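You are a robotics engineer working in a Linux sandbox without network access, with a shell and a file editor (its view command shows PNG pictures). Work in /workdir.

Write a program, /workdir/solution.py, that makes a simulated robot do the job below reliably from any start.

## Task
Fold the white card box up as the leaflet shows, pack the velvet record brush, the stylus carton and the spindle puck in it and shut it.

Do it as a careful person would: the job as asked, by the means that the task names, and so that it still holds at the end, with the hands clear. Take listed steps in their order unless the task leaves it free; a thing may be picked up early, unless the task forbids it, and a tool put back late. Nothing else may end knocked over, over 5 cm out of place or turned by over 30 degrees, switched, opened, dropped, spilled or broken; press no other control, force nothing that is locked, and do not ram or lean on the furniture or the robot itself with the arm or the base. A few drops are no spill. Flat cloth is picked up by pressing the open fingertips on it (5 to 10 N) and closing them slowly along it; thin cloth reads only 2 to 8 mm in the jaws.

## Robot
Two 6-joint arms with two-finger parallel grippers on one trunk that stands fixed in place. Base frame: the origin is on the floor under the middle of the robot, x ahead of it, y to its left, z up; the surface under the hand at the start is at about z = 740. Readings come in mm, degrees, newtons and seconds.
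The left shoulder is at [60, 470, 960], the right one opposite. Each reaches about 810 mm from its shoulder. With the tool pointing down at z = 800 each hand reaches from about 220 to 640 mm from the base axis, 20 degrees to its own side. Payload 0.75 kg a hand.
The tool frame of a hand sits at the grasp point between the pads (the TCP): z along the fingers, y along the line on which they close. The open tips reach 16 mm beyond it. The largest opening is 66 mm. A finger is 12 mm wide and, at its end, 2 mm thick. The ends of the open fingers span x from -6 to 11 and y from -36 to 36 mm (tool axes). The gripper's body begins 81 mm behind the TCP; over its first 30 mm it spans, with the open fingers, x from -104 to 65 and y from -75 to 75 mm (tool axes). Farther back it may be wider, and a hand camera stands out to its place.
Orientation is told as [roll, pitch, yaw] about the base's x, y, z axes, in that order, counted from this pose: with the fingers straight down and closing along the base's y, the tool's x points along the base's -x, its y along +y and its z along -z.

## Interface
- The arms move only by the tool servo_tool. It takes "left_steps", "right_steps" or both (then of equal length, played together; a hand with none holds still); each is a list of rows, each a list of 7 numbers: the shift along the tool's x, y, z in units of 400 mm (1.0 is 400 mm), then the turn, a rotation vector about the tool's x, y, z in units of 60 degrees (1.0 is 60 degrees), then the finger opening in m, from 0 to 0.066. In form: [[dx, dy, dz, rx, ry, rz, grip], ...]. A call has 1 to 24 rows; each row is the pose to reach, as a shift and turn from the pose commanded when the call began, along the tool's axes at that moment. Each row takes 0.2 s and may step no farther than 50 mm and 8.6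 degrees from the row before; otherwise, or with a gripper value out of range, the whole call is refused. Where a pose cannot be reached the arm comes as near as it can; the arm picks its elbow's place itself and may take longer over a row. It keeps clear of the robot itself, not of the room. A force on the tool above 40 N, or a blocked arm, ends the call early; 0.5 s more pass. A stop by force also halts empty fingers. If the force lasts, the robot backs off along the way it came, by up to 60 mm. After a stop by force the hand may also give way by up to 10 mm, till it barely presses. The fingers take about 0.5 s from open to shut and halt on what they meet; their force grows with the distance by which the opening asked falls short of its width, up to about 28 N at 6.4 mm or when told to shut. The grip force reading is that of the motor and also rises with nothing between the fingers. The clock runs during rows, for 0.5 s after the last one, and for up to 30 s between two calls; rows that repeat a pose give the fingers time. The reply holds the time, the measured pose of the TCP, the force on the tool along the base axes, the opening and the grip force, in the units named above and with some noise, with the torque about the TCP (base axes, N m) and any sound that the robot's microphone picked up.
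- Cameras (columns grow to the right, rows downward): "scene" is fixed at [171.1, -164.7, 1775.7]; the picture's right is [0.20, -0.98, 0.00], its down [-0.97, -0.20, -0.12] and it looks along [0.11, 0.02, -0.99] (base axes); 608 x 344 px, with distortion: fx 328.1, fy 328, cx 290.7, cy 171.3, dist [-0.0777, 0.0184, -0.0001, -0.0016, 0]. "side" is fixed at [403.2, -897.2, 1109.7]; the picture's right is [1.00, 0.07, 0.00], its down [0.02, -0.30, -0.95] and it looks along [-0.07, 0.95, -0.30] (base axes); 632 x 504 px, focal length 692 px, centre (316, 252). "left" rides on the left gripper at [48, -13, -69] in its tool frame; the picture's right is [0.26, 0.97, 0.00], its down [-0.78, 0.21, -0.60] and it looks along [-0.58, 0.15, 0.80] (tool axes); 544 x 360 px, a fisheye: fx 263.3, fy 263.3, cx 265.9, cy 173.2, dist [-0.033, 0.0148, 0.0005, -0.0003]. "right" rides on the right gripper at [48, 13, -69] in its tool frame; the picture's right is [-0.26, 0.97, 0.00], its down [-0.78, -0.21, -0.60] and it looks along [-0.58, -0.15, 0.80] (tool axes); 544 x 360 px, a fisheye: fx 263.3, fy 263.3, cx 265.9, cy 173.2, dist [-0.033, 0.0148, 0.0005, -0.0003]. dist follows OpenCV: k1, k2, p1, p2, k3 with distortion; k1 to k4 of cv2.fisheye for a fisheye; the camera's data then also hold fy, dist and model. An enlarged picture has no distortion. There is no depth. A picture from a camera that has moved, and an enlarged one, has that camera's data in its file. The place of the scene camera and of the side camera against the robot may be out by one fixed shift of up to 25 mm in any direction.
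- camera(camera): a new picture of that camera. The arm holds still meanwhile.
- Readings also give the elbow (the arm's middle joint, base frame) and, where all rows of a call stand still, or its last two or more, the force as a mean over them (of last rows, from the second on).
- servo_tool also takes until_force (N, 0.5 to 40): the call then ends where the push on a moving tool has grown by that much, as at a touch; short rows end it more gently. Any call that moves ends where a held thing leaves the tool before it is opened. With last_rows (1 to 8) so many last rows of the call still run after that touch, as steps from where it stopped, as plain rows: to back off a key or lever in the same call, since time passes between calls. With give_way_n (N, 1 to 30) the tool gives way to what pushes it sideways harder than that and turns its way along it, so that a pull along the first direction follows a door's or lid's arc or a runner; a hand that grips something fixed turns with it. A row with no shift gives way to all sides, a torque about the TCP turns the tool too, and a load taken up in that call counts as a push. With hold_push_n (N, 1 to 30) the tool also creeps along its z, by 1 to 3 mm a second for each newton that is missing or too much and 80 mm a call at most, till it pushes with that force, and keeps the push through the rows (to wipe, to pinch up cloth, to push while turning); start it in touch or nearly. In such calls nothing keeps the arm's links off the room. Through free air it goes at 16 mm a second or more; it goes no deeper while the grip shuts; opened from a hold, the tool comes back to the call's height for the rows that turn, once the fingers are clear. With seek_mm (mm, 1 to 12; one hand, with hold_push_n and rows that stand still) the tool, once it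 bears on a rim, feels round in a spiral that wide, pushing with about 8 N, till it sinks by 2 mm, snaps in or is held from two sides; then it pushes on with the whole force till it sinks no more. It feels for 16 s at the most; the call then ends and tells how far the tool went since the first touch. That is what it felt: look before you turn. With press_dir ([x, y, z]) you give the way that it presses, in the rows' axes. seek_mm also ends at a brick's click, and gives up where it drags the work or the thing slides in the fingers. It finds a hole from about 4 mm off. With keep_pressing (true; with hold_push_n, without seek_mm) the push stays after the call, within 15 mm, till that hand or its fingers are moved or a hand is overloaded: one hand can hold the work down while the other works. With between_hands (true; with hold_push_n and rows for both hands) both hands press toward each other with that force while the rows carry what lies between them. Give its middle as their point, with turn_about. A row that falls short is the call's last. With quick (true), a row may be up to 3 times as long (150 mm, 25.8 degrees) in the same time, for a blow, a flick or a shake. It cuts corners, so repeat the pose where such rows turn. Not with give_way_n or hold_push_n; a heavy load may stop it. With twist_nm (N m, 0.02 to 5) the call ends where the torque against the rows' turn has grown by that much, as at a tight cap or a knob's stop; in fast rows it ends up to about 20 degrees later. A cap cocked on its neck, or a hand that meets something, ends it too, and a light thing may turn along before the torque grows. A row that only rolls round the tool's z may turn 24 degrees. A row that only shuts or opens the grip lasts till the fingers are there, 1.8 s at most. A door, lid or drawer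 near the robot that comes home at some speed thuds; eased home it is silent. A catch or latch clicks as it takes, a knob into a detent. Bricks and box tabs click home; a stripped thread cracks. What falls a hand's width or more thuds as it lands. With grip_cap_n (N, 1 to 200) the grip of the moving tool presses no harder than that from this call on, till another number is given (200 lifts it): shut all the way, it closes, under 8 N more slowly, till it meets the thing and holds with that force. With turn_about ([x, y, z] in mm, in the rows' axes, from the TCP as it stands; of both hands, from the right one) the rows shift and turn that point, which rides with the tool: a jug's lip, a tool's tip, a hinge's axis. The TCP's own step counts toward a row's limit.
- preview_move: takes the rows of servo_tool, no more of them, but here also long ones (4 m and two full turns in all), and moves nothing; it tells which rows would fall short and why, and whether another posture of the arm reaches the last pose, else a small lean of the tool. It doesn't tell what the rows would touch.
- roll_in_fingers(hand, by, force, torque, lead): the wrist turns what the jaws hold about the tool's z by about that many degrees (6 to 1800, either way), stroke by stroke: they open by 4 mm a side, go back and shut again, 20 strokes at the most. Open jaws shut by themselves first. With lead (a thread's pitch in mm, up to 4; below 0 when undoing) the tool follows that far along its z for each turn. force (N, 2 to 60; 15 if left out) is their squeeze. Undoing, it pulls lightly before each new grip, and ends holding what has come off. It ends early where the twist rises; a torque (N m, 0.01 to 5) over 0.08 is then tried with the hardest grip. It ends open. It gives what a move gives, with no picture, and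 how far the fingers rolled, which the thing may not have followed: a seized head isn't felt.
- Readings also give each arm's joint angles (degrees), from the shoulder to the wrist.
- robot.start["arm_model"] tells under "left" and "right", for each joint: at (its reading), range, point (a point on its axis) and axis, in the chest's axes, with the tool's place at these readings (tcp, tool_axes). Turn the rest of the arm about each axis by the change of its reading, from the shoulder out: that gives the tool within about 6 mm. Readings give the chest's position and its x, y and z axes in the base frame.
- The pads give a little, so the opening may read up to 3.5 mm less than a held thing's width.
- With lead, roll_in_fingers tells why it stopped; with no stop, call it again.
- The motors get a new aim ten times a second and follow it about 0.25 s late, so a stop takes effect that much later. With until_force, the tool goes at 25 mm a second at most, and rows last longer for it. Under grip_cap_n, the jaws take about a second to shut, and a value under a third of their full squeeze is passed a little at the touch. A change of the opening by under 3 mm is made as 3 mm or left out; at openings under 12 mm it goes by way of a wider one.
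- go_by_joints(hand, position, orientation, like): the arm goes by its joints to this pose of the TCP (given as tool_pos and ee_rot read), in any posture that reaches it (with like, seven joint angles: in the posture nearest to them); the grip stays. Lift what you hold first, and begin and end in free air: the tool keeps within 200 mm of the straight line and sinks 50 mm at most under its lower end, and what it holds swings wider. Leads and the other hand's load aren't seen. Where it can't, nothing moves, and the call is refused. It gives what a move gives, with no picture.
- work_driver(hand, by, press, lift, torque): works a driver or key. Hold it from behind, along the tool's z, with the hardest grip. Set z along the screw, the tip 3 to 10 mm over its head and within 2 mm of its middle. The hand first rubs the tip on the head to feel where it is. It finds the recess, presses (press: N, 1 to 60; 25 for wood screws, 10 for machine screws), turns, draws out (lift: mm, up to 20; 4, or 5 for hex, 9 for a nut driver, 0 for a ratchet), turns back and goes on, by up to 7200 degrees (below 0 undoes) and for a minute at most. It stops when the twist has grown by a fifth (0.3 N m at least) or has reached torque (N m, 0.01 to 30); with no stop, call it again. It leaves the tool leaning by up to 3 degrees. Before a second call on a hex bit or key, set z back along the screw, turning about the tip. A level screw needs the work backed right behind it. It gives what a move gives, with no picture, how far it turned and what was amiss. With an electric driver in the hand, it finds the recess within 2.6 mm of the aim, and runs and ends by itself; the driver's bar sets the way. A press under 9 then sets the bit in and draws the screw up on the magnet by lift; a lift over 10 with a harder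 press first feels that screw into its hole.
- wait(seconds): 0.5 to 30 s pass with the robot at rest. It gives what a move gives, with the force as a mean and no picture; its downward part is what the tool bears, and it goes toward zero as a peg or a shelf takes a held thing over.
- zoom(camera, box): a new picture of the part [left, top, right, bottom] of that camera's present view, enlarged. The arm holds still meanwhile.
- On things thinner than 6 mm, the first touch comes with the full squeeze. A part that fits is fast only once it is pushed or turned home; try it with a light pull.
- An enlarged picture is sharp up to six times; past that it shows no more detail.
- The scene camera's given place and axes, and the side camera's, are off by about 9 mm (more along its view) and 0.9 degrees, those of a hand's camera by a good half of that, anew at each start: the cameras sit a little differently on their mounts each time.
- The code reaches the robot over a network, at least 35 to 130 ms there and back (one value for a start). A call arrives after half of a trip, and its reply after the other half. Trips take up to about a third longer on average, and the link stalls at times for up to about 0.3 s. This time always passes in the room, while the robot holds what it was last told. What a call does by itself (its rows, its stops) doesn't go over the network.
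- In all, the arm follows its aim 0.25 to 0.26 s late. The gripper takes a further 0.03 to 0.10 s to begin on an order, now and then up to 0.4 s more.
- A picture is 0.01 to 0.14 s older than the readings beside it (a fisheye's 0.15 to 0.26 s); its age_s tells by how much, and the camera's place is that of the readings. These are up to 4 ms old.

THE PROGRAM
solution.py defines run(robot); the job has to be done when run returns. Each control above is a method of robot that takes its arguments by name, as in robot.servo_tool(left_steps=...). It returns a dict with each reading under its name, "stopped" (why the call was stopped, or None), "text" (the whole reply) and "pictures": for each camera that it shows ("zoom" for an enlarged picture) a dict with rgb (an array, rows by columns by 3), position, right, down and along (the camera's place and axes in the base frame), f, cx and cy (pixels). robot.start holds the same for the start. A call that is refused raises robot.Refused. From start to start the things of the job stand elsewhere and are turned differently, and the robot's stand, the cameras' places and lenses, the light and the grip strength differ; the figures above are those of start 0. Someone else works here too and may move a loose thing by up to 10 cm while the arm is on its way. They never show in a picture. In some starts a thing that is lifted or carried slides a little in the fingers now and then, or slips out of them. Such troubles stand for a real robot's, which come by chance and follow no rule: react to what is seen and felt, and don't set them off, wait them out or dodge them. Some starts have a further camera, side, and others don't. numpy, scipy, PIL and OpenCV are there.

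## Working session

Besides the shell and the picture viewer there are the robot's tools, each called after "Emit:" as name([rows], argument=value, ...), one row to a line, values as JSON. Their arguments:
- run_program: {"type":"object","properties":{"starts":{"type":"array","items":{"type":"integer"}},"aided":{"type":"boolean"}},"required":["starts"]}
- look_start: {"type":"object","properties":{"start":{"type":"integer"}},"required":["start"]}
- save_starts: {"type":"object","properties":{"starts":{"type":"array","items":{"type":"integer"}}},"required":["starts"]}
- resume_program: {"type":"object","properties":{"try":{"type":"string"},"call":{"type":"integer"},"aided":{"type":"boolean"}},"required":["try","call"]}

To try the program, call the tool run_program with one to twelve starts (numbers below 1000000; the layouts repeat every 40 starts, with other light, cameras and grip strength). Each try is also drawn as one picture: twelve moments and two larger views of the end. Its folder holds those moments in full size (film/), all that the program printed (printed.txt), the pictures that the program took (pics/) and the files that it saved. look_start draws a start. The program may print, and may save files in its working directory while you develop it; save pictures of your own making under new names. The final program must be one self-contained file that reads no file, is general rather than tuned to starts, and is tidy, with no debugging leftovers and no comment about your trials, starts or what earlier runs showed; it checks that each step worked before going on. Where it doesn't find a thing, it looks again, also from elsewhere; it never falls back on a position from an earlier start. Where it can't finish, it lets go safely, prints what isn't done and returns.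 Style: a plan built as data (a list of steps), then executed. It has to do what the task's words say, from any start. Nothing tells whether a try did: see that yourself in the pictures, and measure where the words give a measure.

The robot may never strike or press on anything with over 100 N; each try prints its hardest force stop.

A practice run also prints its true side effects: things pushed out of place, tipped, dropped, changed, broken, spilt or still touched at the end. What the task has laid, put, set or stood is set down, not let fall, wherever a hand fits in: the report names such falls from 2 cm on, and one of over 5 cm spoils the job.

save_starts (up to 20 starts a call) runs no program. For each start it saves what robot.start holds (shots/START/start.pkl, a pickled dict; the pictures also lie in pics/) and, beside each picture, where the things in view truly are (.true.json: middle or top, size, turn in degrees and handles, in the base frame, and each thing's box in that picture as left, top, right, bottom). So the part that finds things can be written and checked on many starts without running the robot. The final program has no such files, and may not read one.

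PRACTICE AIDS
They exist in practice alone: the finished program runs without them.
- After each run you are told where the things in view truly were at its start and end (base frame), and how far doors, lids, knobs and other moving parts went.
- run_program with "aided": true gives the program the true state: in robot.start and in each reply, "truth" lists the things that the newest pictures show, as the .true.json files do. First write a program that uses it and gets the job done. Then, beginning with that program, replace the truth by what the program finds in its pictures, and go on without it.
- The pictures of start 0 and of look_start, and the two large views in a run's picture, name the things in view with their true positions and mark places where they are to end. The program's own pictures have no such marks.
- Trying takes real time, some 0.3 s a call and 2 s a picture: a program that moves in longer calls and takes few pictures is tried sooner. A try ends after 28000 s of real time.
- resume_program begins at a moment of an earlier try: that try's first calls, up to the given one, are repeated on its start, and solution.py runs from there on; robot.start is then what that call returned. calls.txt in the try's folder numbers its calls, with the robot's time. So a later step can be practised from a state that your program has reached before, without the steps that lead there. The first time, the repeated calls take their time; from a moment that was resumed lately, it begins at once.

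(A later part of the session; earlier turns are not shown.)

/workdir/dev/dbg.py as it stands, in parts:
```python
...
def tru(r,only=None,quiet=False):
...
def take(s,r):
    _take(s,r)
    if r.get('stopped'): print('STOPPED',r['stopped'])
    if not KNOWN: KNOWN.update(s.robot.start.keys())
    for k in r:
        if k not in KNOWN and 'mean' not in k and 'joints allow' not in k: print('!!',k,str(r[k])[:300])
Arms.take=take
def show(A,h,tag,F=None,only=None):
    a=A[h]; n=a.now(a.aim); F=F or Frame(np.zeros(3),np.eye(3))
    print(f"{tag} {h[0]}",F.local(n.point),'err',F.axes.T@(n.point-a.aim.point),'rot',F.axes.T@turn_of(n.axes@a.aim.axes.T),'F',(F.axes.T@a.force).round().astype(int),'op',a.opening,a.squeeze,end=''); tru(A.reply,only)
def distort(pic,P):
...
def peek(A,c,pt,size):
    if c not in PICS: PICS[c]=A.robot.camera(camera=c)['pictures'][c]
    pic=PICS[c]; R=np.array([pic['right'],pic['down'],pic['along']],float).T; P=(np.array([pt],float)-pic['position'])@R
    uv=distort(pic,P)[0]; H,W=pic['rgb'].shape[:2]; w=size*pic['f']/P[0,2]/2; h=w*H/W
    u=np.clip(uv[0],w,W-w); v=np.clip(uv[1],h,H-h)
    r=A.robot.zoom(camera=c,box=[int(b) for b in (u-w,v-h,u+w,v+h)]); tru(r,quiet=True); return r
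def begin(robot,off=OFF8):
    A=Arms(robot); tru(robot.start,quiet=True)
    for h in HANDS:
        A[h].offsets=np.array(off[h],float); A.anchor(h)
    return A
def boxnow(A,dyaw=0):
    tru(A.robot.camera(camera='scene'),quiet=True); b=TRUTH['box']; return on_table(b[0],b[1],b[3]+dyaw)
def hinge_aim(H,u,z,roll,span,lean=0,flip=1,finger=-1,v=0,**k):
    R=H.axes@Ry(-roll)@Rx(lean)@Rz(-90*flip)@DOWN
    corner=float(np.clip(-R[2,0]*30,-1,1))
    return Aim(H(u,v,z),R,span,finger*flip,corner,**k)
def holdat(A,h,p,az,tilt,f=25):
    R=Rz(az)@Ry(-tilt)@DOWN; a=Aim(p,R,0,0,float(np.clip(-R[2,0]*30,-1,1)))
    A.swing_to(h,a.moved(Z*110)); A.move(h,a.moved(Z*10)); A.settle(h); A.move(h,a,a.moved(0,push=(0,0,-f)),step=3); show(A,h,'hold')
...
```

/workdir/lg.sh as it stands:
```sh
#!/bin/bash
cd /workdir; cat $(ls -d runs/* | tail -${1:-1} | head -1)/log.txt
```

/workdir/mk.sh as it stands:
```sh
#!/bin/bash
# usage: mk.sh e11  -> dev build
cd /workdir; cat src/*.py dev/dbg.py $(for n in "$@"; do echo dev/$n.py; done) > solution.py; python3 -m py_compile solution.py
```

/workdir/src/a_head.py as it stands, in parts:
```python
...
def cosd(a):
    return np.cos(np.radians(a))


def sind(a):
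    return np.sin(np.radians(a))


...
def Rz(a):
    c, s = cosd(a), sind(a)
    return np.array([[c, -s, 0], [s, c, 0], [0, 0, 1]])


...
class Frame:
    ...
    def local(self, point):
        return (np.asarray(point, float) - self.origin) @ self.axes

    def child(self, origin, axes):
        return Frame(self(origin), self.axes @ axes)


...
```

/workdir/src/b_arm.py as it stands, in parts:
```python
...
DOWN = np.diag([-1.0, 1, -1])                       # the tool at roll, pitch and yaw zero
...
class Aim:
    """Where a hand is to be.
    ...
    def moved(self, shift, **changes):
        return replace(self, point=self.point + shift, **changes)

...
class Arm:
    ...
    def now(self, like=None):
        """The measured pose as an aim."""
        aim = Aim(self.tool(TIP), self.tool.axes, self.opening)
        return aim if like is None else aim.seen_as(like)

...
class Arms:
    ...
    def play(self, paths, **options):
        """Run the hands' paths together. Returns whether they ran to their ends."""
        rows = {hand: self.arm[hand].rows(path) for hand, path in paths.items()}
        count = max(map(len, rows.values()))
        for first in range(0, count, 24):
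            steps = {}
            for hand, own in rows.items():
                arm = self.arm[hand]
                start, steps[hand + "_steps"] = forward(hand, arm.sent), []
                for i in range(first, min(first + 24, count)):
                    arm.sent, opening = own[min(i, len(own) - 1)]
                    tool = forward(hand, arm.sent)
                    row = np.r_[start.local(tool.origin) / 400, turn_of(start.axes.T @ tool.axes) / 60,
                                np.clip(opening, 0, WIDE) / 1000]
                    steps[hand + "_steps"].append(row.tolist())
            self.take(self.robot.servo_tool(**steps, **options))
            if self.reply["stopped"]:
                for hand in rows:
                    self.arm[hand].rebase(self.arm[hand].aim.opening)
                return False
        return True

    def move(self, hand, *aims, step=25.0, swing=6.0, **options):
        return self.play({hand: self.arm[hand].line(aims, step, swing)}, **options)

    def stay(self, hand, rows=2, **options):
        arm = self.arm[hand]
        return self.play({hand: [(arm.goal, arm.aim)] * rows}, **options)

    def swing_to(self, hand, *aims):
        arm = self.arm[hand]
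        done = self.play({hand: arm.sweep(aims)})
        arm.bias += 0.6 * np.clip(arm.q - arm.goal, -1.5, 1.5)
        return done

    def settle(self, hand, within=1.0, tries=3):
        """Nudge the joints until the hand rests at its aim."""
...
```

```bash
cd /workdir && ./lg.sh | sed 's/rot \[[^]]*\]//'
```

```text
hold r [335.8 -35.3 743.1] err [-1.3 -1.9  0.1]  F [-2 -2 23] op 0.0 18.0 | 
beside l [49.6 -0.3 26.8] err [-0.4 -0.3  1.8]  F [-2  1 -5] op 39.6 0.1 | RS=44.0
110 l [-6.   0.4 44.3] err [8.4 0.4 3.3]  F [12 -7 -4] op 40.3 1.4 | RS=101.4 BW=-0.5
   rest l [45.3 -0.6 34. ] err [ 0.3 -0.6  4. ]  F [-9  8  3] op 39.6 0.0 | RS=50.9 LFE=1.4
125 l [-15.    0.5  40. ] err [9.1 0.5 4.1]  F [13 -7 -5] op 40.3 2.2 | box=(340, 72, 743, 3, 1) FW=1.0 RS=115.8 BW=-1.4 LID=-0.4
   rest l [45.9 -0.3 33.4] err [ 0.9 -0.3  3.4]  F [-10   7   2] op 39.6 0.0 | box=(340, 72, 742, 3, 0) FW=0.0 RS=58.2 BW=-0.2
150 l [-26.9  -2.   31.4] err [ 9.4 -2.   8.9]  F [5 0 7] op 39.9 1.4 | box=(340, 72, 741, 3, 0) RS=134.9 RFE=-0.5 LID=0.0
   rest l [45.6 -0.  34. ] err [ 0.6 -0.   4. ]  F [-7  8  2] op 39.6 0.1 | box=(340, 72, 742, 3, 0) RS=69.1 RBE=-0.9 RFE=-1.2
150 l [-27.3  -2.2  31.2] err [ 9.  -2.2  8.7]  F [4 0 8] op 39.9 1.3 | box=(340, 72, 741, 3, 0) RS=135.8
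   rest l [45.5  0.6 33.5] err [0.5 0.6 3.5]  F [-9  7  2] op 39.6 0.0 | box=(340, 72, 742, 3, 0) RS=73.5 RBE=-1.3
150 l [-27.7  -2.2  31.8] err [ 8.7 -2.2  9.3]  F [3 2 8] op 39.9 1.1 | box=(340, 72, 741, 3, 0) RS=135.7 RFE=-1.6
waited l [-29.8  -2.2  29.2] err [ 6.6 -2.2  6.7]  F [1 1 8] op 39.9 0.9 | RS=139.9 RFE=-7.7 RBE=-7.9
   rest l [46.1 -0.2 33.4] err [ 1.1 -0.2  3.4]  F [-8  8  3] op 39.6 0.2 | box=(340, 72, 742, 3, 0) RS=77.3 RBE=-0.8 RFE=-0.9
150 l [-27.9  -2.9  31.7] err [ 8.5 -2.9  9.2]  F [3 0 7] op 39.9 1.0 | box=(340, 72, 741, 3, 0) RS=135.6 RFE=-1.4 RBE=-1.2
   rest l [45.7 -0.3 33.7] err [ 0.7 -0.3  3.7]  F [-9  7  2] op 39.6 0.5 | box=(340, 72, 742, 3, 0) RS=78.4
180 l [-25.5  -7.   23.6] err [16.5 -7.  22.1]  F [ 3  5 17] op 40.3 1.6 | box=(340, 72, 741, 3, 0) RS=142.1 RFE=-10.5 RBE=-10.6
   rest l [45.  -1.1 34.2] err [-0.  -1.1  4.2]  F [-9  7  2] op 39.6 0.2 | box=(340, 73, 742, 3, 0) RS=78.4 RBE=-1.1 RFE=-1.0
180 l [-26.   -6.8  24. ] err [16.  -6.8 22.5]  F [ 5  3 19] op 39.9 0.8 | box=(340, 73, 741, 3, 0) RS=141.7 RFE=-9.8 RBE=-9.9
waited l [-28.6  -6.7  19.9] err [13.4 -6.7 18.4]  F [ 3  4 16] op 39.9 1.0 | RS=149.4 RFE=-32.5 RBE=-32.9
   rest l [44.7 -0.7 34.5] err [-0.3 -0.7  4.5]  F [-9  7  3] op 39.6 0.6 | box=(340, 73, 742, 3, 0) RS=78.3 RBE=-15.8 RFE=-15.6
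 | RS=74.2
opened l [67.1 -0.8 28.9] err [-2.9 -0.8  3.9]  F [-12   8   3] op 39.9 0.6 | box=(341, 72, 742, 3, 0) RS=43.8 RBE=-4.6 RFE=-3.6
opened l [72.2 -2.4 23. ] err [ 2.2 -2.4  8. ]  F [-2  2  5] op 39.6 0.5 | RS=31.0 RBE=-2.4 RFE=-2.3
rest l [69.4  0.4 89.8] err [-0.6  0.4 -0.2]  F [ 0  0 -6] op 39.6 0.2 | RS=58.7 RFE=-6.9 RBE=-7.0
```

```bash
cd /workdir
sed -i "s/'rot',F.axes.T@turn_of(n.axes@a.aim.axes.T),//" dev/dbg.py
cat > dev/sk.py <<'EOF'
def hframe(B,name,v=0):
    x,y,yaw,L={'RS':(86.6,0,0,53.4),'LS':(-86.6,0,180,53.4),'RW':(82,228,0,45.3),'LW':(-82,228,180,45.3),'FL':(0,288.8,90,44.6),'IW':(0,-141.4,-90,52)}[name]
    return B.child([x,y,0],Rz(yaw)).child([0,v,0],np.eye(3)),L
def lift(A,h,H,L,lean=0,flip=1,top=28,name=None):
    a=A[h]; P=(0,0,-22.); d=min(66-L-4.5,13)
    G=lambda *x,**k: hinge_aim(H,*x,lean=lean,flip=flip,**k)
    A.swing_to(h,G(-d,90,-2.5,66)); A.move(h,G(-d,9,-2.5,66)); A.settle(h)
    A.move(h,G(-d,3,-2.5,66),G(-d,3,-2.5,66,push=P),step=3); show(A,h,'press',H)
    u,_,z=H.local(a.now(a.aim).point)
    A.move(h,G(u,z,-2.5,L-u+1,grip=L-u-10,push=P),grip_cap_n=9.5); A.stay(h,4); show(A,h,'closed',H)
    u,_,z=H.local(a.now(a.aim).point); w=a.opening
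    A.move(h,G(u,z,top,w-1,grip=a.aim.grip,push=P),swing=3); A.stay(h,3); show(A,h,'rolled',H,[name])
    A.move(h,G(u,z,top,66,push=P),G(u,z,top,66,push=P),G(u,z,top,66),G(u,z+4,10,66),G(u,z+3,0,66),grip_cap_n=200); show(A,h,'let go',H,[name])
def overfold(A,h,H,L,goal,lean=0,flip=1,name=None,th0=12):
    a=A[h]; r=L-14
    G=lambda u,z,**k: hinge_aim(H,u,z,0,66,lean=lean,flip=flip,finger=1,**k)
    arc=lambda t: G(r*cosd(t),1.5+r*sind(t))
    def ang():
        u,_,z=H.local(a.now(a.aim).point); return np.degrees(np.arctan2(z-1.5,u)+np.arcsin(1.5/np.hypot(u,z-1.5)))
    A.move(h,G(L+4,5)); A.settle(h); show(A,h,'beside',H,[name])
    A.move(h,G(L-4,5),*[G(L*cosd(t)-5,L*sind(t)-8) for t in (25,35,45,55)],G(15,r),*[arc(t) for t in range(90,int(goal)+1,8)],step=6); show(A,h,f'over {ang():.1f}',H,[name])
    for k in range(4):
        e=goal-ang()
        if e<1.5 or a.force[2]>20: break
        A.move(h,a.aim.moved(H.axes@np.array([-sind(goal),0,cosd(goal)])*min(6,np.radians(e)*r*1.5))); show(A,h,f'more {ang():.1f}',H,[name])
    A.stay(h,10); show(A,h,f'dwell {ang():.1f}',H,[name])
    A.move(h,*[arc(t) for t in range(int(goal),70,-10)],G(22,r),G(22,85)); show(A,h,'rest',H,[name])
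EOF
cat > dev/e13.py <<'EOF'
def run(robot):
    A=begin(robot); B=boxnow(A,.3)
    A.swing_to('left',Aim(B(0,250,200),DOWN,66))
    holdat(A,'right',B(0,60,3),65,30); B=boxnow(A,.3); peek(A,'scene',B(0,220,0),400)
    H,L=hframe(B,'RW'); lift(A,'left',H,L,name='RW'); overfold(A,'left',H,L,178,name='RW')
    A.take(robot.wait(seconds=20)); tru(A.reply,['RW'])
    B=boxnow(A,.3);peek(A,'scene',B(0,220,0),400)
    H,L=hframe(B,'FL'); lift(A,'left',H,L,name='FL'); overfold(A,'left',H,L,178,name='FL')
    A.take(robot.wait(seconds=20)); tru(A.reply,['FL'])
    peek(A,'side',B(0,220,30),400)
EOF
./mk.sh sk e13
```

```text
(no output)
```

Emit:
run_program(starts=[8], aided=true)

```text
start 8: the program ran to its end; ended at 132 s after 56 calls; force stops 1, the hardest at 49 N; side effects: care box is still touched; picture: runs/022_start8/film.png
truly, at the start (base frame, mm): white card box middle [343.0, 69.0, 741.0], turned 3.0 degrees; velvet record brush middle [423.0, -366.0, 750.0], turned -64.0 degrees; white card box inside top [342.0, 71.0, 743.0], turned 3.0 degrees; stylus carton middle [437.0, -241.0, 749.0], turned 93.0 degrees; spindle puck middle [465.0, -150.0, 748.0], turned 19.0 degrees; white card box back wall middle [336.0, 177.0, 741.0], turned to -0.0 degrees (shut 90.0, open 0.0); white card box left side middle [230.0, 62.0, 741.0], turned to -0.0 degrees (shut 90.0, open 0.0); white card box right side middle [456.0, 76.0, 741.0], turned to -0.0 degrees (shut 90.0, open 0.0); white card box front wall middle [349.0, -39.0, 741.0], turned to -0.0 degrees (shut 90.0, open 0.0); white card box left back ear middle [223.0, 170.0, 741.0], turned to 0.0 degrees (shut 90.0, open 0.0); white card box right back ear middle [449.0, 183.0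, 741.0], turned to 0.0 degrees (shut 90.0, open 0.0); white card box wall top middle [351.0, -69.0, 741.0], turned to -0.0 degrees (shut 90.0, open 0.0); white card box left front ear middle [236.0, -45.0, 741.0], turned to -0.0 degrees (shut 90.0, open 0.0); white card box right front ear middle [462.0, -32.0, 741.0], turned to -0.0 degrees (shut 90.0, open 0.0); white card box inner wall middle [352.0, -98.0, 741.0], turned to -0.0 degrees (shut 90.0, open 0.0); white card box lid middle [330.0, 280.0, 741.0], turned to 0.0 degrees (shut 90.0, open 0.0)
truly, at the end (base frame, mm): white card box middle [343.0, 50.0, 742.0], turned 4.0 degrees; velvet record brush middle [423.0, -366.0, 750.0], turned -64.0 degrees; white card box inside top [343.0, 51.0, 743.0], turned 4.0 degrees; stylus carton middle [437.0, -241.0, 749.0], turned 93.0 degrees; spindle puck middle [465.0, -150.0, 748.0], turned 19.0 degrees; white card box back wall middle [336.0, 158.0, 741.0], turned to -0.0 degrees (shut 90.0, open 0.0); white card box lid flap middle [322.0, 358.0, 748.0], turned to 15.9 degrees (shut 90.0, open 0.0); white card box right back ear middle [449.0, 165.0, 742.0], turned to 0.0 degrees (shut 90.0, open 0.0); white card box left back ear middle [223.0, 149.0, 742.0], turned to 0.0 degrees (shut 90.0, open 0.0); white card box lid middle [329.0, 261.0, 741.0], turned to 0.0 degrees (shut 90.0, open 0.0); white card box right side middle [456.0, 57.0, 742.0], turned to 0.0 degrees (shut 90.0, open 0.0); white card box left side middle [230.0, 42.0, 742.0], turned to 0.0 degrees (shut 90.0, open 0.0); white card box right lid wing middle [431.0, 271.0, 742.0], turned to 0.1 degrees (shut 90.0, open 0.0); white card box left lid wing middle [226.0, 257.0, 742.0],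 turned to 0.1 degrees (shut 90.0, open 0.0); white card box front wall middle [350.0, -58.0, 741.0], turned to -0.0 degrees (shut 90.0, open 0.0); white card box right front ear middle [463.0, -50.0, 742.0], turned to 0.0 degrees (shut 90.0, open 0.0)
truly, parts that move: white card box back wall turns from 90 (shut) to 0 (open) degrees: -0 at the start, -0 to -0 on the way, -0 at the end; white card box left side turns from 90 (shut) to 0 (open) degrees: -0 at the start, -0 to -0 on the way, 0 at the end; white card box right side turns from 90 (shut) to 0 (open) degrees: -0 at the start, -0 to -0 on the way, 0 at the end; white card box front wall turns from 90 (shut) to 0 (open) degrees: -0 at the start, -0 to -0 on the way, -0 at the end; white card box left back ear turns from 90 (shut) to 0 (open) degrees: 0 at the start, 0 to 0 on the way, 0 at the end; white card box right back ear turns from 90 (shut) to 0 (open) degrees: 0 at the start, 0 to 0 on the way, 0 at the end; white card box wall top turns from 90 (shut) to 0 (open) degrees: -0 at the start, -0 to -0 on the way, -0 at the end; white card box left front ear turns from 90 (shut) to 0 (open) degrees: -0 at the start, -0 to -0 on the way, 0 at the end
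```

```bash
cd /workdir && ./lg.sh
```

```text
hold r [340.6 128.8 743.3] err [ 1.1 -0.1  0.3] F [ 7 13 24] op 0.0 18.8 | 
press l [-10.9   0.1   3.3] err [2.1 0.1 0.3] F [ 0  1 20] op 65.7 0.1 | box=(342, 69, 741, 3, 0)
closed l [-10.8   0.1   2.8] err [ 0.2  0.1 -0.5] F [-1  1 24] op 55.1 7.5 | 
STOPPED stopped in row 11 (left hand): the force on the tool passed its limit at 49 N (the readings are from after the stop); the commanded pose is now the measured one
!! stops so far 1, the hardest at 49 N
!! stopped in row 11 (left hand) the force on the tool passed its limit at 49 N (the readings are from after the stop); the commanded pose is now the measured one
!! stops so far 1, the hardest at 49 N
rolled l [11.9  0.2 15.2] err [ 1.2 -0.4  0.9] F [-2  1  0] op 46.5 0.0 | box=(343, 69, 741, 3, 0) RW=0.1
!! stops so far 1, the hardest at 49 N
let go l [-6.8 -2.8 12.5] err [ 4.  -2.8  6.7] F [-8  4  3] op 66.0 0.1 | box=(342, 68, 742, 3, 0) RW=0.1
!! stops so far 1, the hardest at 49 N
!! stops so far 1, the hardest at 49 N
!! stops so far 1, the hardest at 49 N
beside l [49.7  0.2  6. ] err [0.4 0.2 1. ] F [-8  4  5] op 66.0 0.0 | RW=0.1
!! stops so far 1, the hardest at 49 N
!! stops so far 1, the hardest at 49 N
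over 178.0 l [-28.2  -2.5   4. ] err [ 3.1 -2.5  1.4] F [ 1 -1  4] op 66.0 0.1 | RW=0.1
!! stops so far 1, the hardest at 49 N
dwell 178.6 l [-28.5  -2.5   3.7] err [ 2.8 -2.5  1.1] F [ 2 -1  8] op 65.7 0.1 | RW=0.1
!! stops so far 1, the hardest at 49 N
rest l [19.3  1.1 82.3] err [-2.7  1.1 -2.7] F [-2  0 -7] op 66.0 0.0 | RW=0.1
!! stops so far 1, the hardest at 49 N
 | RW=0.1
!! stops so far 1, the hardest at 49 N
!! stops so far 1, the hardest at 49 N
!! stops so far 1, the hardest at 49 N
!! stops so far 1, the hardest at 49 N
!! stops so far 1, the hardest at 49 N
!! stops so far 1, the hardest at 49 N
press l [-13.8  -0.7   3.3] err [-0.8 -0.7  0.3] F [-1 -6 22] op 66.0 0.0 | 
!! stops so far 1, the hardest at 49 N
!! stops so far 1, the hardest at 49 N
closed l [-11.5  -0.5   3. ] err [ 2.3 -0.5 -0.3] F [ 2 -3 17] op 56.4 7.1 | box=(342, 69, 742, 3, 0)
!! stops so far 1, the hardest at 49 N
!! stops so far 1, the hardest at 49 N
rolled l [-7.9  0.5  3.7] err [3.6 0.5 0.7] F [ 4  4 18] op 50.8 6.0 | box=(342, 69, 742, 4, 0) FL=37.4
!! stops so far 1, the hardest at 49 N
let go l [-12.6  -1.5   6.6] err [-1.1 -1.5  0.6] F [-4 -7 -6] op 65.7 0.1 | box=(342, 69, 741, 4, 0) FL=15.1
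!! stops so far 1, the hardest at 49 N
!! stops so far 1, the hardest at 49 N
!! stops so far 1, the hardest at 49 N
beside l [48.2  0.   4.1] err [-0.4  0.  -0.9] F [-4 -6 -6] op 65.7 0.1 | box=(342, 69, 742, 4, 0) FL=15.1
!! stops so far 1, the hardest at 49 N
!! stops so far 1, the hardest at 49 N
over 179.8 l [-30.3   0.3   3.1] err [0.3 0.3 0.6] F [4 5 4] op 65.7 0.1 | box=(343, 50, 741, 4, 0) FL=15.9
!! stops so far 1, the hardest at 49 N
dwell 179.8 l [-30.8  -0.1   3.1] err [-0.2 -0.1  0.6] F [3 4 3] op 65.7 0.1 | FL=15.9
!! stops so far 1, the hardest at 49 N
rest l [24.7  4.8 80.1] err [ 2.7  4.8 -4.9] F [-1  0 -7] op 65.7 0.1 | FL=15.9
!! stops so far 1, the hardest at 49 N
 | box=(343, 50, 742, 4, 0) FL=15.9
```

```bash
cd /workdir && sed -i "s/and 'joints allow' not in k:/and 'joints allow' not in k and 'stop' not in k:/" dev/dbg.py && cat runs/022_start8/calls.txt | tr '\n' ';' | sed 's/servo_tool/s/g; s/ s s/s/g' && ls runs/022_start8/film runs/022_start8/pics | tr '\n' ' '
```

```text
1 0.8 s go_by_joints;2 1.6 s go_by_joints;3 1.6 s camera;4 6.6s;5 12.0s;6 14.2s;7 15.5s;8 16.5s;9 17.4s;10 18.4s;11 20.8s;12 20.8 s camera;13 20.9 s camera;14 20.9 s zoom;15 25.1s;16 26.5s;17 27.4s;18 28.4s;19 29.4s;20 31.1s;21 32.1s;22 33.5s;23 36.7s;24 37.8s;25 41.2s;26 42.0s;27 42.9s;28 43.9s;29 49.3s;30 50.2s;31 52.8s;32 56.4s;33 76.9 s wait;34 77.0 s camera;35 77.0 s zoom;36 80.8s;37 82.2s;38 83.1s;39 84.1s;40 85.0s;41 86.8s;42 87.6s;43 88.9s;44 91.9s;45 93.1s;46 95.8s;47 96.6s;48 97.5s;49 98.5s;50 103.9s;51 104.7s;52 107.2s;53 110.8s;54 131.4 s wait;55 131.4 s camera;56 131.5 s zoom;runs/022_start8/film: 00_0s.png 01_12s.png 02_21s.png 03_26s.png 04_38s.png 05_49s.png 06_56s.png 07_77s.png 08_88s.png 09_99s.png 10_111s.png 11_132s.png  runs/022_start8/pics: 000_left.json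 000_left.png 000_right.json 000_right.png 000_scene.json 000_scene.png 000_side.json 000_side.png 003_scene.json 003_scene.png 014_scene.json 014_scene.png 015_scene.json 015_scene.png 016_zoom.json 016_zoom.png 043_scene.json 043_scene.png 044_zoom.json 044_zoom.png 071_side.json 071_side.png 072_zoom.json 072_zoom.png 
```

View /workdir/runs/022_start8/film.png

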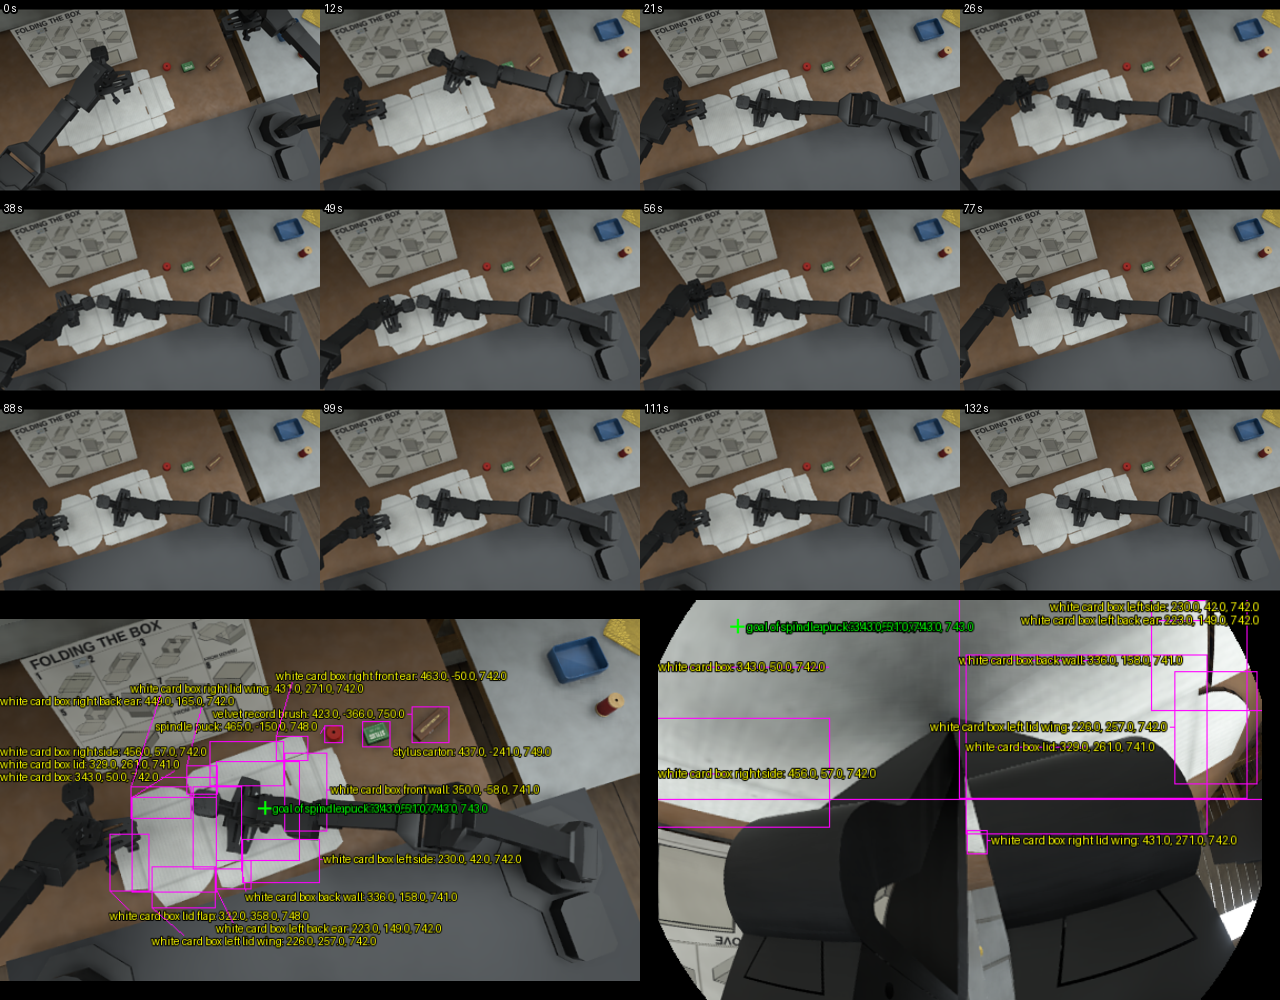

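```bash
cd /workdir && ls && cat mk.sh lg.sh && wc -l src/*.py dev/*.py && ls runs
```

```text
__pycache__
dev
lg.sh
mk.sh
pics
runs
shots
solution.py
src
start0
#!/bin/bash
# usage: mk.sh e11  -> dev build
cd /workdir; cat src/*.py dev/dbg.py $(for n in "$@"; do echo dev/$n.py; done) > solution.py; python3 -m py_compile solution.py
#!/bin/bash
cd /workdir; cat $(ls -d runs/* | tail -${1:-1} | head -1)/log.txt
   83 src/a_head.py
  287 src/b_arm.py
   16 dev/an1.py
   10 dev/an2.py
   35 dev/an3.py
   12 dev/an4.py
   16 dev/an5.py
   15 dev/an7.py
   75 dev/base.py
  118 dev/bot.py
   36 dev/bot2.py
   66 dev/dbg.py
   19 dev/e1.py
   25 dev/e10.py
   23 dev/e11.py
   17 dev/e12.py
   10 dev/e13.py
   21 dev/e2.py
   19 dev/e3.py
   13 dev/e4.py
   28 dev/e5.py
   21 dev/e6.py
   17 dev/e7.py
   28 dev/e8.py
   25 dev/e9.py
   42 dev/flat.py
   28 dev/kin.py
   28 dev/mont.py
   27 dev/sk.py
 1160 total
002_start0
003_start2
004_start5
005_start8
006_start8
007_start8
008_start8
009_start8
010_start8
011_start8
012_start8
013_start8
014_start8
015_start8
016_start8
017_start8
018_start8
019_start8
020_start8
021_start8
022_start8
```

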